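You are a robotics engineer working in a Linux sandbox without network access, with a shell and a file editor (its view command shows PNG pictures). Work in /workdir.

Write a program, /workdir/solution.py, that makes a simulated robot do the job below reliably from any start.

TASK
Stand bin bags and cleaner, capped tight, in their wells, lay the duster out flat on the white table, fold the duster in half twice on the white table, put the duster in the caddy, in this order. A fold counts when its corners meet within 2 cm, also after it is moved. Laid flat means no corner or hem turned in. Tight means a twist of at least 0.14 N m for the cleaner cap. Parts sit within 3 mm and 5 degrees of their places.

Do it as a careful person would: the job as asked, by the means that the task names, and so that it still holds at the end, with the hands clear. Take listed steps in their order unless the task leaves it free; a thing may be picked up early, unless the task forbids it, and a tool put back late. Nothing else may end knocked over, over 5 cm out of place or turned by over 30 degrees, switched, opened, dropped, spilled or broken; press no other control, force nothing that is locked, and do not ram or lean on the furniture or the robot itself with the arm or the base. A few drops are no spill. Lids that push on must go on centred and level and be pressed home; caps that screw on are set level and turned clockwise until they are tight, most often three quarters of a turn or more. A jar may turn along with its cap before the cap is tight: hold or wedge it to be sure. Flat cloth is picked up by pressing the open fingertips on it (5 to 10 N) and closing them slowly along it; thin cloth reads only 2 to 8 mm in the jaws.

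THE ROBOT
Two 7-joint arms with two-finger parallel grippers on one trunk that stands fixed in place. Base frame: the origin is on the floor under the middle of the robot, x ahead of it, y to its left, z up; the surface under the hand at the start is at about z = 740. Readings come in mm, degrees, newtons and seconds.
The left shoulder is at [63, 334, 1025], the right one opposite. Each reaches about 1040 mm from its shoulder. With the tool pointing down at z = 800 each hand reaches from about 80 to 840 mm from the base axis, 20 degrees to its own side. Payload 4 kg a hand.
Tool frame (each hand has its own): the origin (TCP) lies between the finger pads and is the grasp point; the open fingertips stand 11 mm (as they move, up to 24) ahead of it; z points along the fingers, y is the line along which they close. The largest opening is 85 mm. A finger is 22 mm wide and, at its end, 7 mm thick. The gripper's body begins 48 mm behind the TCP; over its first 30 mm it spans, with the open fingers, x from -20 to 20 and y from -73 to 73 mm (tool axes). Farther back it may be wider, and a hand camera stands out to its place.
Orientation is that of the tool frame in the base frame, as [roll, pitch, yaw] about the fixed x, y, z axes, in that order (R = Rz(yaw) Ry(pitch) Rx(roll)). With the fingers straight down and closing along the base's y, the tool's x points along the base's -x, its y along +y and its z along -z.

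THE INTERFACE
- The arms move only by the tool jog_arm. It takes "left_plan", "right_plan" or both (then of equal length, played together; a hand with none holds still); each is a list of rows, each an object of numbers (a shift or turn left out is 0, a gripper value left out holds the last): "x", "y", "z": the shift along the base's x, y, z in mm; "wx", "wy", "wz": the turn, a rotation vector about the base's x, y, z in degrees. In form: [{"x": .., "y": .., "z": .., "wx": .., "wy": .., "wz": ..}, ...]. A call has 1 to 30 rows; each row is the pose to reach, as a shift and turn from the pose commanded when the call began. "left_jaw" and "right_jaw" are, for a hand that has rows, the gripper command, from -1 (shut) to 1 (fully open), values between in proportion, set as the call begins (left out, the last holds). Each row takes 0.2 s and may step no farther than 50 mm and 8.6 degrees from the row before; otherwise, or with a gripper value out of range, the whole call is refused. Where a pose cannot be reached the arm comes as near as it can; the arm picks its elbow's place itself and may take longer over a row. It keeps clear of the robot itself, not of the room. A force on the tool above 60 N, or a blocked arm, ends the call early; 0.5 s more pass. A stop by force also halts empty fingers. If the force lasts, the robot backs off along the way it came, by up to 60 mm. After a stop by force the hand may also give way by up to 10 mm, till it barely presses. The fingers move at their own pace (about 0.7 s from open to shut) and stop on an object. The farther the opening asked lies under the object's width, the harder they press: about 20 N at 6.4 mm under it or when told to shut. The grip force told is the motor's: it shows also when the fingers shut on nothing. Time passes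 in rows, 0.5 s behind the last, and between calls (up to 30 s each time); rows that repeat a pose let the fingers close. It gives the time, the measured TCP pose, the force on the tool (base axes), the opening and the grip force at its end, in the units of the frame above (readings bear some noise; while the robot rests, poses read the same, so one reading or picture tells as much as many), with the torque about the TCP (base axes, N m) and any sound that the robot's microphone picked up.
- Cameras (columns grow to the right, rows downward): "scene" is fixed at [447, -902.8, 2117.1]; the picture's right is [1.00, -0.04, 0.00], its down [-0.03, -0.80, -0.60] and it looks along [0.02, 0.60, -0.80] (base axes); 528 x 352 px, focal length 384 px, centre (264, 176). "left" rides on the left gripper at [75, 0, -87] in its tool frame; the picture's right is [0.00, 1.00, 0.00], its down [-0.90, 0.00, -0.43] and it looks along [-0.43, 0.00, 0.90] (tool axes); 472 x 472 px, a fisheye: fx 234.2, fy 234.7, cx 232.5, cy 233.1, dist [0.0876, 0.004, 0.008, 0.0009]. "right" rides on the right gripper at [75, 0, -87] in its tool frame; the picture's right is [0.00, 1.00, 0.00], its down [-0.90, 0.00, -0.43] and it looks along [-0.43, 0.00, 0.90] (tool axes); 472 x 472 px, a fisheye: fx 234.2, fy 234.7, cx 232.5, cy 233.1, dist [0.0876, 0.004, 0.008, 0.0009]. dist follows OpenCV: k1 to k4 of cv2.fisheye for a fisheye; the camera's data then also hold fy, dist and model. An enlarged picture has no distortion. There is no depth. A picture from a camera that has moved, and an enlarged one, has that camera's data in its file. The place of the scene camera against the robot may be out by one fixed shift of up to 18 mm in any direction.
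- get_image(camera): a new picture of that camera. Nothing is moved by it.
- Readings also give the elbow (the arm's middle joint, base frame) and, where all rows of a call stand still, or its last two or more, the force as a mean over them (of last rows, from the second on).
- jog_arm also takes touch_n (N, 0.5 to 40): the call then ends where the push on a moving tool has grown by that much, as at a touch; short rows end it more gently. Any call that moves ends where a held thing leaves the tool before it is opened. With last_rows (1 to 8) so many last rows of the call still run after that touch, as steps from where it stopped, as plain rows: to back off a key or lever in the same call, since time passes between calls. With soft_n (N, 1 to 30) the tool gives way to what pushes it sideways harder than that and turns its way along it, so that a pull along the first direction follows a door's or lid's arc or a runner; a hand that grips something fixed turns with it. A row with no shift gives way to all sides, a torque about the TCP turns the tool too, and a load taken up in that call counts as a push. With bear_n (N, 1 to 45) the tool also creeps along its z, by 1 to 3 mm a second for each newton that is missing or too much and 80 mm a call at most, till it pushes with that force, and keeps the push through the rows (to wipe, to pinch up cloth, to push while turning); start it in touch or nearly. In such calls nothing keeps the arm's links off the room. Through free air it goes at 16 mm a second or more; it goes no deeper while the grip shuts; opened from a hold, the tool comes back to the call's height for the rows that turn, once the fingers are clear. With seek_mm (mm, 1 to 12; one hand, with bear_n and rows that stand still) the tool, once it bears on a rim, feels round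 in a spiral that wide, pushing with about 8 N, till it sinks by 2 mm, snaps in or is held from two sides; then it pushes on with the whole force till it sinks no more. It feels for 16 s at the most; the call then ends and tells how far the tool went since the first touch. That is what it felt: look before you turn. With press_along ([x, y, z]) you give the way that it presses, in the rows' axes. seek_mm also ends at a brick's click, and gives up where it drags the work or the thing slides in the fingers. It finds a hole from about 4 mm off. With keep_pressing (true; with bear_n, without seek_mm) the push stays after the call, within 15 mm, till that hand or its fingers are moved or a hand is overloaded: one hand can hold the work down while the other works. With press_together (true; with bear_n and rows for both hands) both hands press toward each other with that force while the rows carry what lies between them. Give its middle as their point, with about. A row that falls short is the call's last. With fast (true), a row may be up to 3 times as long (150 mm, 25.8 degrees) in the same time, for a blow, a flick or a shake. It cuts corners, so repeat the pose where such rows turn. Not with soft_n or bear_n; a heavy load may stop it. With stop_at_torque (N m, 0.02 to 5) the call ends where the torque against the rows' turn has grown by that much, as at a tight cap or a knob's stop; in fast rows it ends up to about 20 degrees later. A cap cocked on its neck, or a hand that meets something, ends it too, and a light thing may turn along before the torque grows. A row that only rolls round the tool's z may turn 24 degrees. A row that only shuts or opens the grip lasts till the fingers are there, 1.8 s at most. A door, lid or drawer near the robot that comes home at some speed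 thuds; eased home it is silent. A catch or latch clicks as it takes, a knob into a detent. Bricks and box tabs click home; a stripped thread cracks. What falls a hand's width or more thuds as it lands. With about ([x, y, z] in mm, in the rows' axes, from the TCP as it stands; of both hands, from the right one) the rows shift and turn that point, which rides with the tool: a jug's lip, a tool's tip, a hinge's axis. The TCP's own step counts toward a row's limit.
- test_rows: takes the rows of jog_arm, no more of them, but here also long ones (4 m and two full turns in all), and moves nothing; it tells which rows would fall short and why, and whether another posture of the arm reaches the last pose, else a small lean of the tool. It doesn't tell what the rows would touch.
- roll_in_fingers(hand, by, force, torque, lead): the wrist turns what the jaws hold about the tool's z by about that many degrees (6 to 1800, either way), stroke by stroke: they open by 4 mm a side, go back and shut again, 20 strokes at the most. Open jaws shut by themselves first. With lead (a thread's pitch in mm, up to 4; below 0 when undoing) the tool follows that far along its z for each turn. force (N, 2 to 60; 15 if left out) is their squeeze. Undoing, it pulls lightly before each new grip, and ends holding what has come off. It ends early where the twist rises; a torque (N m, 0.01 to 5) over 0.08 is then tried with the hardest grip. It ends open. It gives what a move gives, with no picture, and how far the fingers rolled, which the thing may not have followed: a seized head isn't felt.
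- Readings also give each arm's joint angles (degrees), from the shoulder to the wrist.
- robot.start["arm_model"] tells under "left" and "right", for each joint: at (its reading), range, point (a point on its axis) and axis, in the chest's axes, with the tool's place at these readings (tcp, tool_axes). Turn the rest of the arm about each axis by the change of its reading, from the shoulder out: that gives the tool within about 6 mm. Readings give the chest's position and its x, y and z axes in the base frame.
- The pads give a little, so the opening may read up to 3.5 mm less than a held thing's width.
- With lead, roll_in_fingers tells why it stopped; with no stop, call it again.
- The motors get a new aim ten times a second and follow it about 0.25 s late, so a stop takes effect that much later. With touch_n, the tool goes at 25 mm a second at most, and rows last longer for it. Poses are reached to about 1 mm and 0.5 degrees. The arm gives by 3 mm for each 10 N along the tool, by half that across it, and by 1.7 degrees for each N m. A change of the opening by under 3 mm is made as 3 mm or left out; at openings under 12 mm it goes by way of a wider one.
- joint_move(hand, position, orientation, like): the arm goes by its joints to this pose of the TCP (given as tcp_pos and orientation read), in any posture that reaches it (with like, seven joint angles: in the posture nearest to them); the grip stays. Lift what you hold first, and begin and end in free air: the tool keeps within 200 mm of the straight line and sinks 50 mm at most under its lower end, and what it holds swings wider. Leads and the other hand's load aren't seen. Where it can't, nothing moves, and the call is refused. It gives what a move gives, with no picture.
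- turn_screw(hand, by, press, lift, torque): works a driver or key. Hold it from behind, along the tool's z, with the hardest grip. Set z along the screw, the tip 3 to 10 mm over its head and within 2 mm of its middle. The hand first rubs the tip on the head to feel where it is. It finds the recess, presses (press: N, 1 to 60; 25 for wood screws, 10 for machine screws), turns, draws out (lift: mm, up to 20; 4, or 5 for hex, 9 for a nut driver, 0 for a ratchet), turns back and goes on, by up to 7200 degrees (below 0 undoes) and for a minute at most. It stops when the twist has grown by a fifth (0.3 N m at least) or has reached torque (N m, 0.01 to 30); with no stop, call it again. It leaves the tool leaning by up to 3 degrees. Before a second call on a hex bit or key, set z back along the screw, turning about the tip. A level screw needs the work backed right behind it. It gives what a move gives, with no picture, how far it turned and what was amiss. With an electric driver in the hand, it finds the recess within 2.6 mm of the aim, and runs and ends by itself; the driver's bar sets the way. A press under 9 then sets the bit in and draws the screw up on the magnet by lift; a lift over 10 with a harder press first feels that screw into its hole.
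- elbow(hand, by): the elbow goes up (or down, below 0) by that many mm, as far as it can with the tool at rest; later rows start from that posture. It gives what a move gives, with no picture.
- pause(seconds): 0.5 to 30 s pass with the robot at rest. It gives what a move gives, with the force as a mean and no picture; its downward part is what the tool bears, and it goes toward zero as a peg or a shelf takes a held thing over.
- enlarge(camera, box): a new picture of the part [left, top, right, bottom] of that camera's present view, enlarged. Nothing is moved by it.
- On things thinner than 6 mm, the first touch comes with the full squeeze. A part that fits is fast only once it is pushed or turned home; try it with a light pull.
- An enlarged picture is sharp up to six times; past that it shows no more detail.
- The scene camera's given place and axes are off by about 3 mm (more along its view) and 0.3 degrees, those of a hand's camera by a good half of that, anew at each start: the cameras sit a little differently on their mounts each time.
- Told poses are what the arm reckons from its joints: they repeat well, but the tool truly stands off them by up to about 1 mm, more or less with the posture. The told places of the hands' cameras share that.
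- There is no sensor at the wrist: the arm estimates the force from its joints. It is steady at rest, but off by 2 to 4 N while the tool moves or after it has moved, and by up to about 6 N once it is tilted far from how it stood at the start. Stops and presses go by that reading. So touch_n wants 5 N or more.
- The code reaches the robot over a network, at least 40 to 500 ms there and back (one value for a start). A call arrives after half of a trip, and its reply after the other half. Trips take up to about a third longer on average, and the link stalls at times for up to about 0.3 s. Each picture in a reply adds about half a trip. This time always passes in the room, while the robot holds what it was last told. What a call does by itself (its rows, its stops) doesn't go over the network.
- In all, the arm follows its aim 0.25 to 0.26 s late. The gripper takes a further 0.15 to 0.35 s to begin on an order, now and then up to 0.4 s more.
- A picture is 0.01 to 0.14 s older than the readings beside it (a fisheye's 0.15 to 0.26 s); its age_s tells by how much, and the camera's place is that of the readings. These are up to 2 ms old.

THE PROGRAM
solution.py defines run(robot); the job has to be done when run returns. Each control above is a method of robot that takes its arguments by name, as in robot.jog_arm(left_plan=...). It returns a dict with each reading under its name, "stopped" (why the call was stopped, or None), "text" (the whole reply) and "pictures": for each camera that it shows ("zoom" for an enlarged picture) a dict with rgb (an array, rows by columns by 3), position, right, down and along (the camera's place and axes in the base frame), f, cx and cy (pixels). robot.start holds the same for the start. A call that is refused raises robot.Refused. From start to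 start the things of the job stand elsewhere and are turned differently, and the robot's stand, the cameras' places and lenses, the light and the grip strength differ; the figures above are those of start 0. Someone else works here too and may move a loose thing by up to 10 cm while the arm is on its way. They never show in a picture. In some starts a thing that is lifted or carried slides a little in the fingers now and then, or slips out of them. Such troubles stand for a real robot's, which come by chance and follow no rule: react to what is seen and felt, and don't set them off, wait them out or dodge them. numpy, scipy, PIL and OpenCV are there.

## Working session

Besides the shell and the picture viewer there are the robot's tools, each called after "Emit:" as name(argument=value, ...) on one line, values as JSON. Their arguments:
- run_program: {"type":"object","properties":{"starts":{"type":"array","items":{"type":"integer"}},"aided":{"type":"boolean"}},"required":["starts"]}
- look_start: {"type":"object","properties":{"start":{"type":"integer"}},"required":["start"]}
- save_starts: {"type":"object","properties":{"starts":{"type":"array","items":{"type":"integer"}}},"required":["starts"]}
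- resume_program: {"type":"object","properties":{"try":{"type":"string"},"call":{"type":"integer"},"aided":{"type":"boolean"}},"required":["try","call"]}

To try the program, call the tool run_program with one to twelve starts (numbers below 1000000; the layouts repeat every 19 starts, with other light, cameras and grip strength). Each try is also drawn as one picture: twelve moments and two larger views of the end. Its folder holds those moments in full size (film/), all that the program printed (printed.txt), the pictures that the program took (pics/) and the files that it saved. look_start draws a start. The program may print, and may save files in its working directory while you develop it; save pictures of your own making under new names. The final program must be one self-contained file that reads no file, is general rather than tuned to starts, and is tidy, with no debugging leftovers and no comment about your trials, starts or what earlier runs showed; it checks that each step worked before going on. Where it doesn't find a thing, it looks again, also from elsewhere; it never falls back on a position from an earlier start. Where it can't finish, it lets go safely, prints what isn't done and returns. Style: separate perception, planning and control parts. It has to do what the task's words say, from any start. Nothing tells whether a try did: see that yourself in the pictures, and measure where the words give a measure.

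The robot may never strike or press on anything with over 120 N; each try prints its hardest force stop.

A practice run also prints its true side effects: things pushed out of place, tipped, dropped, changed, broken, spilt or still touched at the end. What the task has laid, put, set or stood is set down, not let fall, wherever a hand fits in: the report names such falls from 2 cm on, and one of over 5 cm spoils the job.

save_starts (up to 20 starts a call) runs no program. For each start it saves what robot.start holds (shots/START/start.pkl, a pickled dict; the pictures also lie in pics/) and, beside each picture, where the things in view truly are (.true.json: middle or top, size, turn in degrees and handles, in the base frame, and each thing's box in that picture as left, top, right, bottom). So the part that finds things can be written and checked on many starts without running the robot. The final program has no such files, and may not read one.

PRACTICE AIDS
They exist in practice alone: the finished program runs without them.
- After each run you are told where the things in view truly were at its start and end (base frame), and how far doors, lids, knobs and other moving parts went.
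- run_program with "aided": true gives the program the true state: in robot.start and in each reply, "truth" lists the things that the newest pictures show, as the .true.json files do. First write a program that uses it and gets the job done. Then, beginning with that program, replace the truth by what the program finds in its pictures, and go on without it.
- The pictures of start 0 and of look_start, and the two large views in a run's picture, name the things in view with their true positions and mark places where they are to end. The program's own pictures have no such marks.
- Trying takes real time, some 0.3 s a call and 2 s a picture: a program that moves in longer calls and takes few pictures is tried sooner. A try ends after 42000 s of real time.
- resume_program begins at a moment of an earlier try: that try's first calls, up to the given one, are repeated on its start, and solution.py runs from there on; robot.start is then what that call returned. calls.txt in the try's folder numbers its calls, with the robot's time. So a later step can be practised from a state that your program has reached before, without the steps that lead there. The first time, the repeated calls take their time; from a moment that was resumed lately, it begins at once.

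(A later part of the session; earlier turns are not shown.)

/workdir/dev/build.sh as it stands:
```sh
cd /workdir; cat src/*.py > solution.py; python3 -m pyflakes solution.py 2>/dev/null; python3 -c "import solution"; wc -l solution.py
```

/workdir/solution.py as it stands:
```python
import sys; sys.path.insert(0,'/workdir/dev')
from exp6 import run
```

```bash
cd /workdir; grep -v "^    c" runs/108_start1710/log.txt | sed -n 1,140p | cut -c1-190 | grep -v "carry\|release"
```

```text
[32 t=57 r=43] Done: find the things.
[53 t=93 r=69] Done: stand the bin bags in their well.
[157 t=284 r=258] Done: cap the cleaner tight.
[180 t=322 r=290] Done: stand the cleaner in its well.
[180 t=322 r=290] RIGID Table(low=array([ 350., -510.]), high=array([930., 690.])) Caddy(middle=array([ 620.  , -221.25]), to_tray=array([6.123234e-17, 1.000000e+00]), scale=1.00576923076923
[190 t=330 r=297] look area 0.32 runs [62, 42, 40, 40, 38, 36] corners 3
[198 t=344 r=320] pinch RAISED the duster is not between the fingers
[198 t=344 r=320] _trail RAISED the duster is not between the fingers
[198 t=344 r=320] Trouble: the duster is not between the fingers.
[209 t=355 r=332] look area 0.35 runs [80, 56, 48, 40] corners 8
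[216 t=368 r=357] pinch {'left': ([519.0, 396.0], -82, 188, 1, 4.4)}
[225 t=387 r=410] _trail [[488,392,751],[525,193,748],[530,66,745],[502,268,743]] open=0.45 top=780
[233 t=397 r=418] look area 0.47 runs [126, 76, 66, 64] corners 1
[242 t=415 r=447] pinch {'left': ([531.0, 363.0], -12, 258, 1, 5.2)}
[250 t=433 r=492] _trail [[489,377,743],[462,209,744],[487,81,749],[464,157,743]] open=0.41 top=791
[258 t=444 r=500] look area 0.43 runs [136, 126] corners 0
[268 t=464 r=531] pinch {'left': ([495.0, 276.0], -157, 113, 1, 4.8)}
[277 t=486 r=599] _trail [[525,343,743],[490,121,759],[567,149,743],[521,307,743]] open=0.45 top=783
[293 t=507 r=614] look area 0.48 runs [98, 74, 72, 72] corners 4
[300 t=518 r=640] pinch {'left': ([492.0, 170.0], 60, 150, 1, 6.4)}
[308 t=539 r=707] _trail [[492,232,743],[495,411,752],[489,273,743],[464,28,757]] open=0.59 top=781
[320 t=554 r=719] look area 0.61 runs [198, 176, 140, 106] corners 5
[330 t=575 r=745] pinch {'left': ([449.0, 73.0], 132, 222, 1, 5.6)}
[340 t=600 r=814] _trail [[481,232,743],[502,9,753],[546,241,743],[482,400,748]] open=0.64 top=789
[352 t=613 r=826] look area 0.67 runs [182, 150, 138, 108] corners 3
[362 t=634 r=853] pinch {'left': ([467.0, 352.0], -130, 140, 1, 4.4)}
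[372 t=654 r=902] _trail [[478,236,745],[496,-7,753],[533,181,752],[519,390,746]] open=0.67 top=795
[384 t=664 r=911] look area 0.69 runs [188, 184, 144, 108] corners 6
[394 t=685 r=936] pinch {'left': ([480.0, 38.0], 134, 224, 1, 2.8)}
[404 t=709 r=998] _trail [[519,253,743],[493,387,756],[479,238,744],[529,9,747]] open=0.57 top=777
[416 t=722 r=1010] look area 0.60 runs [186, 112, 112, 100] corners 4
[426 t=744 r=1039] pinch {'left': ([497.0, 46.0], 156, 66, 1, 6.0)}
[436 t=767 r=1097] _trail [[489,201,743],[482,-5,754],[512,228,743],[475,390,743]] open=0.64 top=784
[448 t=778 r=1108] look area 0.67 runs [194, 178, 144, 106] corners 3
[458 t=799 r=1135] pinch {'left': ([497.0, 41.0], 47, 137, 1, 4.4)}
[467 t=821 r=1198] _trail [[491,160,743],[519,399,746],[499,227,743],[495,6,746]] open=0.59 top=782
[479 t=836 r=1211] look area 0.62 runs [184, 124, 110, 68] corners 5
[489 t=857 r=1237] pinch {'left': ([487.0, 55.0], 124, 214, 1, 4.4)}
[499 t=880 r=1302] _trail [[485,173,744],[461,-3,749],[500,200,747],[488,391,743]] open=0.64 top=778
[511 t=893 r=1314] look area 0.66 runs [186, 174, 138, 44] corners 3
[521 t=915 r=1346] pinch {'left': ([470.0, 349.0], -140, 130, 1, 2.8)}
[530 t=934 r=1388] _trail [[502,200,743],[546,82,745],[525,223,743],[495,376,745]] open=0.58 top=777
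[540 t=944 r=1397] look area 0.60 runs [182, 160, 92] corners 2
[550 t=964 r=1422] pinch {'left': ([519.0, 333.0], -37, 233, 1, 4.0)}
[560 t=984 r=1468] _trail [[478,244,745],[474,-3,749],[530,227,751],[484,387,743]] open=0.58 top=785
[572 t=995 r=1478] look area 0.61 runs [146, 132, 98, 64, 34, 32] corners 4
[582 t=1022 r=1511] pinch {'left': ([459.0, 43.0], 133, 223, 1, 3.2)}
[591 t=1044 r=1556] _trail [[549,222,745],[494,380,754],[453,121,755],[456,85,748]] open=0.34 top=787
[599 t=1057 r=1565] look area 0.35 runs [202, 86, 54, 36, 32] corners 2
[608 t=1074 r=1612] pinch {'left': ([520.0, 340.0], -33, 237, 1, 7.2), 'right': ([463.0, 225.0], -6, 84, 1, 3.6)}
[618 t=1094 r=1677] _spread span 154 side 1 turn 27
[628 t=1110 r=1688] look area 0.92 runs [298, 288, 198, 172] corners 6
[636 t=1126 r=1717] pinch {'left': ([604.0, 229.0], -168, 102, 1, 3.2), 'right': ([638.0, -9.0], -178, 92, 1, 4.4)}
[645 t=1146 r=1782] _spread span 250 side -1 turn -8
[655 t=1159 r=1791] look area 1.04 runs [310, 296, 294, 294] corners 10
[655 t=1159 r=1791] WANTS True -0.5 par 1
[663 t=1176 r=1822] pinch {'left': ([630.0, 20.0], 89, 179, 1, 4.0), 'right': ([385.0, 18.0], 89, 179, 1, 3.6)}
[672 t=1196 r=1888] _spread span 246 side -1 turn 90
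[682 t=1214 r=1900] look area 1.02 runs [304, 294, 290, 288] corners 6
[682 t=1214 r=1900] WANTS True -1.2 par 0
[690 t=1230 r=1931] pinch {'left': ([377.0, 49.0], 84, 174, 1, 3.6), 'right': ([613.0, 30.0], 94, 184, 1, 4.8)}
[699 t=1250 r=1994] _spread span 246 side 1 turn -85
[709 t=1261 r=2003] look area 1.04 runs [302, 300, 294, 294] corners 6
[709 t=1261 r=2003] WANTS True -2.9 par 1
[717 t=1278 r=2033] pinch {'left': ([645.0, 235.0], -86, 184, 1, 3.2), 'right': ([394.0, 223.0], -84, 186, 1, 4.8)}
[727 t=1299 r=2099] _spread span 254 side 1 turn 87
[737 t=1315 r=2109] look area 1.00 runs [296, 294, 288, 284] corners 9
[737 t=1315 r=2109] WANTS True 0.9 par 0
[745 t=1333 r=2145] pinch {'left': ([646.0, 207.0], -97, 173, 1, 4.4), 'right': ([411.0, 219.0], -93, 177, 1, 2.8)}
[755 t=1354 r=2220] _spread span 240 side 1 turn 93
[765 t=1370 r=2232] look area 1.02 runs [300, 298, 294, 284] corners 8
[765 t=1370 r=2232] WANTS True -2.0 par 1
[773 t=1386 r=2263] pinch {'left': ([668.0, 52.0], 91, 181, 1, 6.4), 'right': ([418.0, 40.0], 94, 184, 1, 6.0)}
[783 t=1407 r=2344] _spread span 250 side -1 turn 87
[793 t=1425 r=2357] look area 1.02 runs [298, 296, 296, 280] corners 8
[801 t=1442 r=2390] pinch {'left': ([401.0, 239.0], -1, 89, 1, 3.6), 'right': ([412.0, -7.0], 1, 91, 1, 4.4)}
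[810 t=1462 r=2464] _spread span 248 side 1 turn -3
[820 t=1474 r=2474] look area 1.02 runs [302, 300, 290, 288] corners 7
[820 t=1474 r=2474] WANTS False 4.5 par 0
[820 t=1474 r=2474] lay_flat FLAT pred a -5 b 7 diag 409 410 sides [283, 283, 295, 297] top 16
[830 t=1486 r=2482] look area 1.00 runs [298, 298, 288, 288] corners 7
[832 t=1491 r=2485] measure_left_edge Table(low=array([ 350., -510.]), high=array([930., 690.]))
[832 t=1491 r=2485] match_cameras {'left': array([-1.52921637, -0.93598357,  1.70294156]), 'right': array([-1.5736484 ,  0.27982536, -2.61676194])}
[854 t=1528 r=2533] look area 1.00 runs [300, 298, 292, 290] corners 9
[854 t=1528 r=2533] smooth pred a 13 b 19 diag 400 423 sides [289, 292, 295, 288] top 15
[862 t=1545 r=2571] pinch {'left': ([529.0, 247.0], -2, 268, 1, 4.0), 'right': ([522.0, -21.0], -2, 88, 1, 4.4)}
[879 t=1578 r=2648] look area 0.53 runs [302, 152, 150] corners 6
[879 t=1578 r=2648] inspect FL [567. 314.] FR [566.  11.] skew -0.1 size [156. 306.] area 0.532 || left (6,-6,z10) right (4,-5,z21) c4 [559. 315.] c1 [558.  19.]
[879 t=1578 r=2648] The duster's corners meet within about 8 mm after the first fold.
[895 t=1610 r=2695] look area 0.53 runs [304, 156, 150] corners 5
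[895 t=1610 r=2695] inspect FL [567. 716.] FR [572. 413.] skew 0.9 size [154. 306.] area 0.533 || left (6,-6,z8) right (4,-5,z20) c4 [559. 719.] c1 [565. 422.]
[899 t=1621 r=2703] clamp (5.2, 'left (6,-5,z13) right (4,-5,z21) c4 [559. 718.] c1 [565. 426.]')
[908 t=1642 r=2739] look area 0.26 runs [144, 144] corners 6
[908 t=1642 r=2739] inspect FL [574. 565.] FR [571. 413.] skew 0.0 size [153. 154.] area 0.264 || (0,0,z4) (5,-7,z13) (5,-11,z19) (1,-5,z24) spread 12 top 32 c1 [565. 423.]
[908 t=1642 r=2739] The duster's corners meet within about 14 mm after the second fold.
```

```bash
cd /workdir; cat src/a_geometry.py src/j_job.py src/g_control.py
```

```text
"""Pack the cleaning caddy: bin bags, capped cleaner, and the duster laid out and folded twice.

Parts: geometry, perception (pictures to places), planning (places to poses),
control (poses to robot calls) and the job itself.  Lengths are mm, angles degrees.
"""
import math
from dataclasses import dataclass, field, replace
from functools import cached_property
from itertools import product

import cv2
import numpy as np
from scipy import ndimage, optimize, signal
from scipy.spatial.transform import Rotation

# ======================================================================
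# Geometry
# ======================================================================

HANDS = ("left", "right")
TABLE_Z = 740.0
TABLE_SIZE = np.array([580.0, 1200.0])
FINGERS_DOWN = np.diag([-1.0, 1.0, -1.0])
PIXEL_SHIFT = -0.5


def vec(*values):
    return np.array(values, float)


def at_height(point, z):
    return vec(point[0], point[1], z)


def norm(v):
    return float(np.linalg.norm(v))


def unit(v):
    return np.asarray(v, float) / max(norm(v), 1e-9)


def heading(v):
    return math.degrees(math.atan2(v[1], v[0]))


def direction(angle):
    return vec(math.cos(math.radians(angle)), math.sin(math.radians(angle)))


def wrap(angle, period=360.0):
    return (angle + period / 2) % period - period / 2


def cross2(a, b):
    return a[0] * b[1] - a[1] * b[0]


def left_of(v):
    return vec(-v[1], v[0])


def turn_matrix(rotvec):
    return Rotation.from_rotvec(rotvec, degrees=True).as_matrix()


def turn_between(start, end):
    return Rotation.from_matrix(end @ start.T).as_rotvec(degrees=True)


@dataclass
class Pose:
    """A tool pose: fingers down, turned by `yaw`, their tips then swung out by `lean` (x, y)."""
    point: np.ndarray
    yaw: float
    lean: np.ndarray = field(default_factory=lambda: np.zeros(2))

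    @property
    def axes(self):
        swing = turn_matrix([self.lean[1], -self.lean[0], 0.0])
        return swing @ turn_matrix([0.0, 0.0, self.yaw]) @ FINGERS_DOWN

    def shifted(self, x=0.0, y=0.0, z=0.0):
        return replace(self, point=self.point + vec(x, y, z))

    def at(self, z):
        return replace(self, point=at_height(self.point, z))

    def backed(self, distance):
        return replace(self, point=self.point - self.axes[:, 2] * distance)

    def toward(self, other, share):
        return Pose(self.point + (other.point - self.point) * share,
                    self.yaw + (other.yaw - self.yaw) * share,
                    self.lean + (other.lean - self.lean) * share)

    @staticmethod
    def from_axes(point, axes, yaw_near):
        along = axes[:, 2]
        lean = unit(along[:2]) * math.degrees(math.acos(np.clip(-along[2], -1, 1)))
        level = turn_matrix([-lean[1], lean[0], 0.0]) @ axes
        return Pose(point, yaw_near + wrap(heading(level[:, 1]) - 90 - yaw_near), lean)


class Camera:
    """Projection of one picture, pinhole or fisheye."""

    def __init__(self, data):
        self.rgb = data.get("rgb")
        self.position = np.asarray(data["position"], float)
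        self.axes = np.array([data["right"], data["down"], data["along"]], float)
        self.focal = vec(data["f"], data.get("fy", data["f"]))
        self.centre = vec(data["cx"], data["cy"])
        self.dist = np.asarray(data["dist"], float) if data.get("model") == "fisheye" else None

    def _fisheye_radius(self, angle):
        return angle * (1 + sum(k * angle ** (2 * i + 2) for i, k in enumerate(self.dist)))

    def project(self, points):
        local = (np.asarray(points, float) - self.position) @ self.axes.T
        if self.dist is None:
            scale = 1 / np.maximum(local[..., 2], 1e-6)
        else:
            radius = np.hypot(local[..., 0], local[..., 1]) + 1e-9
            scale = self._fisheye_radius(np.arctan2(radius, local[..., 2])) / radius
        return self.centre + self.focal * local[..., :2] * scale[..., None] + PIXEL_SHIFT

    def slide(self, point, z):
        """The place at height z that lies on the same line of sight as `point`."""
        ray = np.asarray(point, float) - self.position
        return self.position + ray * ((z - self.position[2]) / ray[..., 2:3])


# ======================================================================
# The job
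# ======================================================================

def look_round(rig, scene):
    for hand in HANDS:
        rig.unwind(hand, REST[hand])
    scene.locate_table()
    scene.locate_caddy()
    scene.calibrate_camera()
    scene.survey([ROLL, BOTTLE, CAP])


def look_back(stowing):
    stowing.check_well(ROLL, SMALL_WELL)
    stowing.check_well(CAPPED, LARGE_WELL)


def run(robot):
    rig = Rig(robot)
    scene = Scene(rig)
    stowing, folding = Stowing(rig, scene), Folding(rig, scene)
    steps = {
        "find the things": lambda: look_round(rig, scene),
        "stand the bin bags in their well": lambda: stowing.persist(stowing.stand_in_well, ROLL, SMALL_WELL),
        "cap the cleaner tight": lambda: stowing.persist(stowing.cap_cleaner),
        "stand the cleaner in its well": lambda: stowing.persist(stowing.stand_in_well, CAPPED, LARGE_WELL),
        "lay the duster out, fold it twice and put it in the caddy": folding.fold_and_stow,
        "see that bin bags and cleaner still stand in their wells": lambda: look_back(stowing),
    }
    for done, (name, step) in enumerate(steps.items()):
        try:
            step()
        except Exception as trouble:
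            print(f"Stopped, since {trouble}. Not done: {'; '.join(list(steps)[done:])}.")
            break
        print(f"Done: {name}.")
    try:
        folding.hands.let_go()
    except Trouble as trouble:
        print(f"The hands are not clear, since {trouble}.")


# ======================================================================
# Control
# ======================================================================

FULLY_OPEN = 85.0
MOST_ROWS = 30


class Trouble(Exception):
    """A step did not work; the message says what was seen or felt."""


class Lost(Trouble):
    """A thing shows in none of the looks for it."""


class Rig:
    """The robot's two hands and their cameras, moved and aimed in the base frame."""

    def __init__(self, robot):
        self.robot = robot
        self.reading = dict(robot.start)
        self.lenses = {}
        self.gains = {}
        self.camera_error = {hand: np.zeros(3) for hand in HANDS}

    def call(self, name, **arguments):
        try:
            reply = getattr(self.robot, name)(**arguments)
        except self.robot.Refused as refusal:
            raise Trouble(f"the robot refused {name} ({refusal})") from refusal
        self.reading.update(reply)
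        return reply

    # Readings

    def point(self, hand):
        return vec(*self.reading[hand + "_tcp_pos"])

    def axes(self, hand):
        return Rotation.from_euler("xyz", self.reading[hand + "_orientation"], degrees=True).as_matrix()

    def pose(self, hand):
        last_joint = self.reading[hand + "_joint angles"][6] * (-1 if hand == "left" else 1)
        return Pose.from_axes(self.point(hand), self.axes(hand), easy_yaw(hand, self.point(hand)) + last_joint)

    def opening(self, hand):
        return self.reading[hand + "_opening"]

    def force(self, hand):
        return vec(*self.reading[hand + "_wrist_force"])

    def twist(self, hand):
        return self.reading[hand + "_ft_torque"][2]

    # Moves

    @staticmethod
    def _jaws(hands, opening):
        if opening is None:
            return {}
        return {hand + "_jaw": float(np.clip(2 * opening / FULLY_OPEN - 1, -1, 1)) for hand in hands}

    @staticmethod
    def _row(base, pose):
        values = (*(pose.point - base.point), *turn_between(base.axes, pose.axes))
        return {key: round(float(value), 3) for key, value in zip(("x", "y", "z", "wx", "wy", "wz"), values)}

    def move(self, goals, step=45.0, opening=None, hold=0, **options):
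        """Take each hand through its goals, `step` mm a row; tell whether nothing cut the move short."""
        goals = {hand: way if isinstance(way, list) else [way] for hand, way in goals.items()}
        legs = max(len(way) for way in goals.values())
        rows = plan_rows({hand: self.pose(hand) for hand in goals}, goals, np.broadcast_to(step, legs))
        rows = {hand: poses + poses[-1:] * hold for hand, poses in rows.items()}
        for first in range(0, max(map(len, rows.values())) - 1, MOST_ROWS):
            plans = {hand + "_plan": [self._row(poses[first], pose)
                                      for pose in poses[first + 1:first + 1 + MOST_ROWS]]
                     for hand, poses in rows.items()}
            reply = self.call("jog_arm", **plans, **self._jaws(goals, opening), **options)
            if reply["stopped"] or "out of reach" in reply["text"]:
                return False
        return True

    def insist(self, goals, **options):
        """Move, and go on if cloth that slides off the fingers has ended the call."""
        return self.move(goals, **options) or self.move(goals, **options)

    def aim(self, hand, pose):
        """Go to the pose, and correct what is left of the arm's error."""
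        pose = within_reach(hand, pose)
        for _ in range(3):
            self.move({hand: pose})
            if norm(self.point(hand) - pose.point) < 0.4 and norm(turn_between(self.axes(hand), pose.axes)) < 0.25:
                return

    def travel(self, hand, pose, height, **options):
        """Go to the pose by way of at least that height."""
        now = self.pose(hand)
        return self.move({hand: [now.at(max(now.point[2], height)), pose.at(max(pose.point[2], height)), pose]},
                         **options)

    def stay(self, hands, rows, opening=None, **options):
        plans = {hand + "_plan": [{"z": 0.0}] * rows for hand in hands}
        return self.call("jog_arm", **plans, **self._jaws(hands, opening), **options)

    def bear(self, hands, force):
        """Creep down till each hand presses with about that force and sinks no more."""
        for _ in range(6):
            heights = {hand: self.point(hand)[2] for hand in hands}
            self.stay(hands, 4, bear_n=force, press_along=[0, 0, -1])
            if all(self.force(hand)[2] > force - 3 and self.point(hand)[2] > z - 1.5 for hand, z in heights.items()):
                return

    def roll(self, hand, angle, **options):
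        """Turn the hand about the upright, anticlockwise seen from above."""
        steps = math.ceil(abs(angle) / (10 if options else 20))
        rows = [{"wz": angle * (step + 1) / steps} for step in range(steps)]
        return self.call("jog_arm", **{hand + "_plan": rows + rows[-1:]}, **options)

    def unwind(self, hand, pose):
        """Go to the pose: by the joints, with the elbow up and the wrist untwisted, or else straight."""
        side = -1 if hand == "left" else 1
        like = [side * heading(outward(hand, pose.point)), 20, 0, 85, 0, 75,
                side * (pose.yaw - easy_yaw(hand, pose.point))]
        orientation = Rotation.from_matrix(pose.axes).as_euler("xyz", degrees=True)
        try:
            self.call("joint_move", hand=hand, position=pose.point.tolist(), orientation=orientation.tolist(),
                      like=[float(angle) for angle in like])
        except Trouble:
            self.move({hand: pose})

    # Pictures

    def picture(self, hand):
        data = self.call("get_image", camera=hand)["pictures"][hand]
        to_tool = self.axes(hand).T
        self.lenses[hand] = (data, to_tool @ (data["position"] - self.point(hand)),
                             {key: to_tool @ data[key] for key in ("right", "down", "along")})
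        if hand not in self.gains:
            self.gains[hand] = colour_gains(data["rgb"])
        return self._camera(hand, data)

    def _camera(self, hand, data):
        return Camera({**data, "rgb": data["rgb"] * self.gains[hand],
                       "position": data["position"] - self.axes(hand) @ self.camera_error[hand]})

    def correct_camera(self, hand, distance, scale, shift=(0, 0)):
        """Allow for the camera's showing things shifted and `scale` times their size from that far above."""
        self.camera_error[hand] += self.axes(hand).T @ vec(*shift, distance * (1 - 1 / scale))

    def close_up(self, hand, centre, half):
        """An enlarged picture of the level square round `centre`, as far as it is in view."""
        if hand not in self.lenses:
            self.picture(hand)
        data, mount, axes = self.lenses[hand]
        tool = self.axes(hand)
        lens = Camera({**data, "position": self.point(hand) + tool @ mount,
                       **{key: tool @ axis for key, axis in axes.items()}})
        square = vec((1, 1, 0), (1, -1, 0), (-1, 1, 0), (-1, -1, 0), (1, 0, 0), (-1, 0, 0), (0, 1, 0), (0, -1, 0))
        pixels = lens.project(centre + square * np.append(np.broadcast_to(half, 2), 0))
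        size = vec(*lens.rgb.shape[1::-1])
        low = np.clip(pixels.min(0), 20, size - 36)
        high = np.clip(pixels.max(0), low + 16, size - 20)
        return self.enlarged(hand, [int(low[0]), int(low[1]), math.ceil(high[0]), math.ceil(high[1])])

    def enlarged(self, hand, box):
        if hand not in self.lenses:
            self.picture(hand)
        return self._camera(hand, self.call("enlarge", camera=hand, box=box)["pictures"]["zoom"])
```

```bash
cd /workdir; cat src/h_things.py
```

```text
# ----------------------------------------------------------------------
# Looking round
# ----------------------------------------------------------------------

CLEAR_Z = 960.0
CADDY_VIEW = 305.0
REST = {"left": Pose(vec(400, 540, 1050), 200.0), "right": Pose(vec(430, -400, 1050), 180.0)}


class Scene:
    """What has been seen on the table, and the looks that find it."""

    def __init__(self, rig):
        self.rig = rig
        self.table = None
        self.caddy = None
        self.standing = {}
        self.lying = {}
        self.load = None

    def without(self, *things):
        return {thing: top for thing, top in self.standing.items() if thing not in things}

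    def go(self, pose, opening=None):
        """Take the right hand to the pose over whatever stands in the way, and check its load."""
        rig = self.rig
        if self.load:
            rig.move({"right": low_way(rig.pose("right"), pose, self.load, self.standing, self.caddy)}, step=30, hold=1)
            self.check_load()
        else:
            rig.travel("right", pose, CLEAR_Z, opening=opening, hold=1)

    def check_load(self):
        load, opening = self.load, self.rig.opening("right")
        if opening < load.width - 6:
            self.load = None
            self.rig.stay(["right"], 2, opening=opening + 10)
            raise Trouble(f"the {load.thing.name} is not between the fingers")
        if abs(opening - load.width) > 1.8 or self.rig.force("right")[2] > 12:
            self.load = replace(load, hang=load.hang + 16, width=opening)
            raise Trouble(f"the {load.thing.name} has slid in the fingers")

    def look_from(self, target, distance, yaw=180.0):
        if self.load:
            distance = max(distance, WELL_RIM_Z + 20 + self.load.hang - CAMERA_ON_TOOL[2] - target[2])
        self.go(viewing_pose("right", target, distance, yaw), opening=FULLY_OPEN)

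    def locate_table(self):
        """Find the table's edges; unlike lines on the floor, they show in the same place from two viewpoints."""
        seen = []
        for place in ((430, 300), (370, 420), (330, 540), (470, 480), (330, 340), (400, 620)):
            self.rig.move({"left": Pose(vec(*place, 1050), 180.0)}, hold=1)
            if table := find_table(self.rig.picture("left")):
                if any(norm(table.low - earlier.low) < 9 for earlier in seen):
                    self.table = table
                    self.rig.move({"left": REST["left"]})
                    return
                seen.append(table)
        raise Trouble("the white table's edges were not found")

    def measure_left_edge(self, x):
        near = vec(x, self.table.high[1], TABLE_Z)
        self.rig.move({"left": viewing_pose("left", near, 350)}, hold=1)
        shift = vec(0, find_left_edge(self.rig.close_up("left", near, (75, 25)), near) - near[1])
        self.table = Table(self.table.low + shift, self.table.high + shift)

    def locate_caddy(self):
        """Find the caddy from above its middle, where its rim is its outline."""
        spots = [self.table.low + spot for spot in vec((290, 300), (290, 550), (400, 200), (150, 350))]
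        middle = self.caddy.middle if self.caddy else spots.pop(0)
        for _ in range(8):
            target = at_height(middle, CADDY_RIM_Z)
            self.look_from(target, CADDY_VIEW)
            outline = blue_patch([self.rig.picture("right"), self.rig.close_up("right", target, (135, 175))],
                                 self.table)
            if outline is None:
                if not spots:
                    break
                middle = spots.pop(0)
                continue
            caddy, middle = fit_caddy(outline), (outline.min(0) + outline.max(0)) / 2
            if caddy and norm(caddy.middle - target[:2]) < 70:
                self.caddy = caddy
                return
        raise Trouble("the caddy was not found")

    def top_of(self, thing, near, yaw=180.0, reach=25.0):
        """The middle of the thing's top, seen from straight above; None if it is not near there."""
        for look in range(4):
            self.look_from(near, 175, yaw)
            camera = self.rig.close_up("right", near, reach + thing.radius)
            top, clearness = find_rims(camera, thing, near, reach)
            if clearness > 0.5 and norm(top - near) < 5:
                return top
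            if clearness > 0.35 and norm(top - near) >= 5:
                near, reach = top, 12.0
            elif look == 0 or clearness > 0.35:
                yaw += 40 if yaw < 200 else -40
            else:
                break
        return None

    def locate_well(self, well):
        """The well's rim, seen with the hand over the tray."""
        for _ in range(3):
            near = at_height(self.caddy.place(*WELL_PLACES[well]), WELL_RIM_Z)
            top = self.top_of(well, near, heading(self.caddy.to_tray), reach=14.0)
            if top is not None:
                return top
            self.locate_caddy()
        raise Trouble(f"the {well.name} was not found")

    def calibrate_camera(self):
        """Measure how far the right camera's view is off, by the caddy's size and one well seen from two sides."""
        self.rig.correct_camera("right", CADDY_VIEW, self.caddy.scale)
        first = self.locate_well(SMALL_WELL)
        first_axes = self.rig.axes("right")
        second = self.top_of(SMALL_WELL, first, self.rig.pose("right").yaw + 170, reach=16.0)
        if second is not None:
            error = np.linalg.solve((first_axes - self.rig.axes("right"))[:2, :2], (first - second)[:2])
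            if norm(error) < 9:
                self.rig.camera_error["right"] += np.append(error, 0)

    def side_views(self, depth, places):
        """Slanting views to both sides from each place along the table, `depth` in from its near edge."""
        views = []
        for along in places:
            self.look_from(at_height(self.table.low + vec(depth, along), TABLE_Z), 320)
            views += [SideView(self.rig.enlarged("right", box), self.table)
                      for box in ([25, 30, 255, 260], [215, 30, 445, 260])]
        return views

    def survey(self, things):
        """Find the things, standing or lying, looking from more places while one is missing."""
        self.standing = self.without(*things)
        self.lying = {}
        area = self.table.with_neighbour.low, self.table.low + vec(540, 880)
        views = []
        for depth, places in ((170, (80, 250, 420, 590)), (330, (650, 450, 250, 80)), (90, (160, 340, 520, 720))):
            views += self.side_views(depth, places)
            things = [thing for thing in things if not self._stands(thing, likely_places(views, thing, *area))
                      and not self._lies(thing, likely_places(views[-8:], thing, *area,
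                                                              level_axes(range(0, 360, 15)), step=6.0))]
            if not things:
                return
        raise Lost(f"the {things[0].name} was not found on the table")

    def _stands(self, thing, places):
        for match, middle, _ in places[:3]:
            top = self.top_of(thing, at_height(middle, TABLE_Z + thing.height)) if match > 0.3 else None
            if top is not None:
                self.standing[thing] = top
                return True
        return False

    def _lies(self, thing, places):
        return any(match > 0.25 and self.sees_lying(thing, middle) for match, middle, _ in places[:3])

    def sees_lying(self, thing, near):
        """Whether the thing, seen from straight above, lies on its side near there."""
        for _ in range(3):
            self.look_from(near, 260)
            views = [SideView(self.rig.close_up("right", near, 120), self.table)]
            _, middle, axis = likely_places(views, thing, near - 50, near + 50, level_axes(range(0, 360, 10)))[0]
            places = likely_places(views, thing, middle - 8, middle + 8,
                                   level_axes(heading(axis) + np.arange(-24, 25, 2)), step=1.0)
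            places = [place for place in places if place[0] > max(places[0][0] - 0.04, 0.5)]
            if not places:
                return False
            middle, axis = (np.mean([place[part] for place in places], axis=0) for part in (1, 2))
            if norm(middle - near) < 20:
                self.lying[thing] = middle, unit(axis)
                return True
            near = middle
        return False

    def locate(self, thing):
        """The thing's top as it stands now, searched for anew if it has moved; None if it lies on its side."""
        top = self.top_of(thing, self.standing[thing]) if thing in self.standing else None
        if top is not None:
            self.standing[thing] = top
        elif not (thing in self.lying and self.sees_lying(thing, self.lying[thing][0])):
            self.survey([thing])
        return self.standing.get(thing)


# ----------------------------------------------------------------------
# Bin bags and cleaner
# ----------------------------------------------------------------------

class Stowing:
    """Stands the bin bags and the cleaner, capped tight, in their wells."""

    LEAST_TWIST = 0.22

    def __init__(self, rig, scene):
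        self.rig, self.scene = rig, scene

    def persist(self, step, *arguments, tries=8):
        """Do the step, and begin it anew with empty hands as long as it meets trouble."""
        for left in reversed(range(tries)):
            try:
                return step(*arguments)
            except Trouble as trouble:
                print(f"Trouble: {trouble}.")
                self.free_hands()
                if not left or isinstance(trouble, Lost):
                    raise

    def free_hands(self):
        rig = self.rig
        rig.move({"right": rig.pose("right").at(CLEAR_Z)}, step=30)
        self.let_go_of_bottle()
        for _ in range(3):
            try:
                if self.scene.load:
                    self.set_on_table(rig.point("right")[:2])
            except Trouble as trouble:
                print(f"Trouble: {trouble}.")

    # Picking and placing

    def pick(self, thing):
        rig, scene, hold = self.rig, self.scene, HOLDS[thing]
        top = self.upright_top(thing)
        opening = hold.width + 26
        pose = clearest_grasp("right", top + vec(0, 0, hold.hang - thing.height), opening, scene.without(thing),
                              scene.caddy)
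        scene.go(pose.at(top[2] + 35), opening)
        rig.aim("right", pose.at(top[2] + 35))
        if not rig.move({"right": pose}, touch_n=10):
            raise Trouble(f"the fingers met something on their way round the {thing.name}")
        if not self.closes_on(hold.width):
            raise Trouble(f"the fingers did not close on the {thing.name}")
        scene.load = replace(hold, width=rig.opening("right"))
        del scene.standing[thing]

    def closes_on(self, width):
        """Shut the right hand; if it holds nothing that wide, open it again and say so."""
        self.rig.stay(["right"], 3, opening=0)
        if abs(self.rig.opening("right") - width + 1) < 4:
            return True
        self.rig.stay(["right"], 2, opening=width + 24)
        return False

    def lower(self, place, rim_z, floor_z):
        """Lower the load past `rim_z` till it stands on `floor_z`; tell whether it got over halfway."""
        rig, hang = self.rig, self.scene.load.hang
        above = Pose(at_height(place, rim_z + hang + 14), rig.pose("right").yaw)
        self.scene.go(above)
        rig.aim("right", above)
        for seek in (rim_z > floor_z, False):
            rig.move({"right": rig.pose("right").at(floor_z + hang + 1)}, touch_n=7, step=3)
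            self.scene.check_load()
            rig.stay(["right"], 3, bear_n=6)
            if rig.point("right")[2] - hang < max((rim_z + floor_z) / 2, TABLE_Z + 12):
                return True
            if seek:
                rig.stay(["right"], 2, bear_n=10, seek_mm=6)
        return False

    def let_go(self, floor_z):
        rig, scene = self.rig, self.scene
        hold, scene.load = scene.load, None
        scene.standing[hold.thing] = at_height(rig.point("right"), floor_z + hold.thing.height)
        rig.stay(["right"], 2, opening=hold.width + 22)
        rig.move({"right": rig.pose("right").at(CLEAR_Z)}, step=30)

    def set_on_table(self, wanted):
        scene = self.scene
        for _ in range(3):
            spot = free_spot(wanted, scene.table, scene.caddy, scene.standing)
            if self.lower(spot, TABLE_Z, TABLE_Z):
                break
            wanted = spot + vec(60, 40)
        self.let_go(TABLE_Z)

    def stand_in_well(self, thing, well):
        scene = self.scene
        self.pick(thing)
        rim = scene.locate_well(well)
        if not self.lower(rim, WELL_RIM_Z, CADDY_FLOOR_Z):
            raise Trouble(f"the {thing.name} did not go down into the {well.name}")
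        self.let_go(CADDY_FLOOR_Z)
        self.check_well(thing, well)

    def check_well(self, thing, well):
        scene = self.scene
        top = scene.top_of(thing, scene.standing[thing], reach=12.0)
        scene.locate_caddy()
        if top is None or norm(top[:2] - scene.caddy.place(*WELL_PLACES[well])) > 10:
            raise Trouble(f"the {thing.name} is not seen upright in the {well.name}")

    # Things that have slipped and fallen over

    def upright_top(self, thing):
        """The thing's top, once it stands the right way up."""
        scene = self.scene
        for _ in range(5):
            top = scene.locate(thing)
            if top is None:
                self.stand_up(thing)
            elif thing is CAP and shows_hollow(self.rig.close_up("right", top, 25), top):
                self.turn_cap_over(top)
            else:
                return top
            self.rig.unwind("right", REST["right"])
        raise Trouble(f"the {thing.name} could not be stood up")

    def stand_up(self, thing):
        rig, scene = self.rig, self.scene
        site = tipping_site(scene.table, scene.caddy, scene.standing)
        self.shift_fallen(thing, *scene.lying.pop(thing), site)
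        if not scene.sees_lying(thing, at_height(site, TABLE_Z + thing.radius)):
            raise Trouble(f"the {thing.name} is not where it was laid")
        middle, axis = scene.lying.pop(thing)
        if thing in (BOTTLE, CAPPED):
            label = middle + axis * (np.mean(thing.marked) - thing.height / 2)
            self.straddle(at_height(label - axis * 52, TABLE_Z + 27), axis, 2 * thing.radius)
            if self.closes_on(2 * thing.radius):
                rig.stay(["right"], 2, opening=2 * thing.radius + 24)
            else:
                middle, axis = 2 * label - middle, -axis
        grip_height = min(92.0, 0.76 * thing.height)
        self.tip(thing, middle + axis * (grip_height - thing.height / 2), axis, grip_height)
        scene.standing[thing] = at_height(middle + axis * (grip_height - thing.height / 2), TABLE_Z + thing.height)

    def turn_cap_over(self, top):
        del self.scene.standing[CAP]
        site = tipping_site(self.scene.table, self.scene.caddy, self.scene.standing)
        self.shift_fallen(CAP, top, vec(0, 1, 0), site)
        self.tip(CAP, at_height(site, top[2] - 5), vec(0, -1, 0), CAP.radius)
        self.tip(CAP, at_height(site, TABLE_Z + CAP.radius), vec(0, -1, 0), CAP.height - 5)
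        self.scene.standing[CAP] = at_height(site, top[2])

    def straddle(self, point, axis, width, then_turn=0.0):
        """Bring the open fingers down on both sides of something that runs along `axis`."""
        scene, easy = self.scene, easy_yaw("right", point) - then_turn / 2
        yaw = yaw_closing_along("right", point, left_of(axis), then_turn)
        poses = [Pose(point, yaw + flip) for flip in (0, 180, -180)
                 if abs(yaw + flip - easy) < 165 - abs(then_turn) / 2]
        pose = max(poses, key=lambda pose: min(clearance(pose, width + 24, scene.standing, scene.caddy), 10))
        scene.go(pose.shifted(z=60), width + 24)
        self.rig.move({"right": pose}, touch_n=12)

    def shift_fallen(self, thing, middle, axis, site):
        """Lay the thing along y on the site, where the hand can lean over it from either end."""
        rig, scene = self.rig, self.scene
        turn, width = wrap(90 - heading(axis), 180), 2 * thing.radius
        along, aside = fallen_grip(thing, middle, axis, scene.caddy)
        for rolled in (0, 16, -16):
            place = middle[:2] + axis[:2] * along + left_of(axis) * (aside + rolled)
            self.straddle(at_height(place, TABLE_Z + 27), axis, width, turn)
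            if self.closes_on(width):
                break
        else:
            raise Trouble(f"the fingers did not close on the fallen {thing.name}")
        grip = rig.pose("right")
        hang = grip.point[2] - TABLE_Z + 4
        load = Hold(replace(thing, radius=thing.height / 2 + abs(along) + 10), hang, width)
        goal = Pose(at_height(site + direction(heading(axis) + turn) * along, TABLE_Z + hang + 20), grip.yaw + turn)
        rig.move({"right": low_way(grip, goal, load, scene.standing, scene.caddy)}, step=30)
        self.put_down(TABLE_Z + 24, width)

    def tip(self, thing, point, axis, rest_height):
        """Turn the thing a quarter, so that the end toward `axis` comes up and `point` rests that high."""
        rig, width = self.rig, 2 * thing.radius
        yaw = yaw_closing_along("right", point, left_of(axis))
        before = Pose(point, yaw, -45 * axis[:2]).backed(12)
        after = Pose(at_height(point, TABLE_Z + rest_height + 25), yaw, 45 * axis[:2]).backed(12)
        self.scene.go(before.backed(55), width + 24)
        rig.move({"right": before}, touch_n=12)
        if not self.closes_on(width):
            raise Trouble(f"the fingers did not close on the fallen {thing.name}")
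        rig.move({"right": [before.at(after.point[2]), after]}, step=25, hold=1)
        self.put_down(after.point[2] - 28, width)

    def put_down(self, lowest, width):
        rig = self.rig
        rig.move({"right": rig.pose("right").at(lowest)}, touch_n=6, step=3)
        rig.stay(["right"], 2, opening=width + 24)
        clear = rig.pose("right").backed(55)
        rig.move({"right": [clear, clear.at(CLEAR_Z)]}, step=[15, 45])

    # The cap

    def cap_cleaner(self):
        """Stand the bottle where both hands reach it, hold it, set the cap on and turn it tight."""
        scene = self.scene
        if CAPPED not in scene.standing:
            wanted = vec(max(scene.table.low[0] + 90, 400), scene.caddy.middle[1] + 240)
            site = free_spot(wanted, scene.table, scene.caddy, scene.without(BOTTLE))
            if BOTTLE not in scene.standing or norm(scene.standing[BOTTLE][:2] - site) > 30:
                self.pick(BOTTLE)
                self.set_on_table(site)
            self.pick(CAP)
            self.hold_bottle(BOTTLE)
            self.set_cap_on()
        else:
            self.hold_bottle(CAPPED)
        self.tighten_cap()
        self.let_go_of_bottle()

    def hold_bottle(self, bottle):
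        rig, scene = self.rig, self.scene

        def seen():
            top = scene.top_of(bottle, scene.standing[bottle], yaw=265.0)
            if top is None:
                self.let_go_of_bottle()
                scene.survey([bottle])
                raise Trouble("the bottle is not where it was set down")
            scene.standing[bottle] = top
            return side_hold(top)

        hold = seen()
        rig.move({"left": [Pose(at_height(hold.point + vec(0, 260, 0), CLEAR_Z), hold.yaw, hold.lean * 0.7),
                           hold.backed(75).shifted(z=60), hold.backed(75)]}, opening=FULLY_OPEN)
        hold = seen()
        rig.aim("left", hold.backed(70))
        if not rig.move({"left": hold}, touch_n=10):
            raise Trouble("the left hand met something on its way round the bottle")
        rig.stay(["left"], 3, opening=0)
        if abs(rig.opening("left") - 2 * bottle.radius + 2) > 4:
            raise Trouble("the left hand did not close on the bottle")
        seen()

    def let_go_of_bottle(self):
        rig = self.rig
        pose = rig.pose("left")
        if norm(pose.lean) > 45:
            rig.stay(["left"], 2, opening=FULLY_OPEN)
            rig.move({"left": [pose.backed(75), pose.backed(75).shifted(y=60, z=120), REST["left"]]},
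                     step=[20, 45, 45])

    def set_cap_on(self):
        rig, scene = self.rig, self.scene
        neck = scene.standing[BOTTLE]
        if not self.lower(neck, neck[2], neck[2] - 9):
            raise Trouble("the cap did not go down over the neck")
        rig.stay(["right"], 2, opening=50)
        scene.load = None
        del scene.standing[BOTTLE]
        scene.standing[CAPPED] = at_height(neck, TABLE_Z + CAPPED.height)

    def tighten_cap(self):
        """Turn the cap stroke by stroke till, twice running, it bears a twist well over the one asked for."""
        rig = self.rig
        top = self.scene.standing[CAPPED]
        grip = Pose(top + vec(0, 0, 8), easy_yaw("right", top) + 80)
        firm = 0
        for _ in range(12):
            if norm((rig.point("right") - top)[:2]) > 5:
                self.scene.go(grip.shifted(z=35), 56)
            rig.move({"right": grip}, opening=50)
            rig.aim("right", grip)
            rig.stay(["right"], 2, opening=0)
            if abs(rig.opening("right") - 2 * CAP.radius) > 3:
                raise Trouble("the fingers did not close on the cap")
            rig.stay(["right"], 3, bear_n=8)
            start = rig.point("right")[2]
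            rig.roll("right", -30 if firm else -160, bear_n=8, stop_at_torque=0.45)
            sunk = start - rig.point("right")[2]
            rig.roll("right", -8)
            borne = rig.twist("right") - rig.twist("left")
            rig.stay(["right"], 2, opening=50)
            twist = (borne - rig.twist("right") + rig.twist("left")) / 2
            firm = firm + 1 if twist > self.LEAST_TWIST else 0
            grip = grip.shifted(z=-min(max(sunk, 0), 1.5))
            if firm == 2:
                rig.move({"right": rig.pose("right").at(CLEAR_Z)}, step=30)
                return
        raise Trouble("the cap did not get tight")
```

```bash
cd /workdir; sh dev/build.sh; cp solution.py tmp/cand_109.py; rm -rf tmp/src_109; cp -r src tmp/src_109; wc -l solution.py; python3 -m pyflakes solution.py 2>&1 | head; python3 -c "import solution"; grep -n "open(\|truth\|pickle\|/workdir" solution.py; df -h /workdir | tail -1
```

```text
2248 solution.py
2248 solution.py
python3.13: No module named pyflakes
/dev/vda        252G   18G   64G  22% /
```

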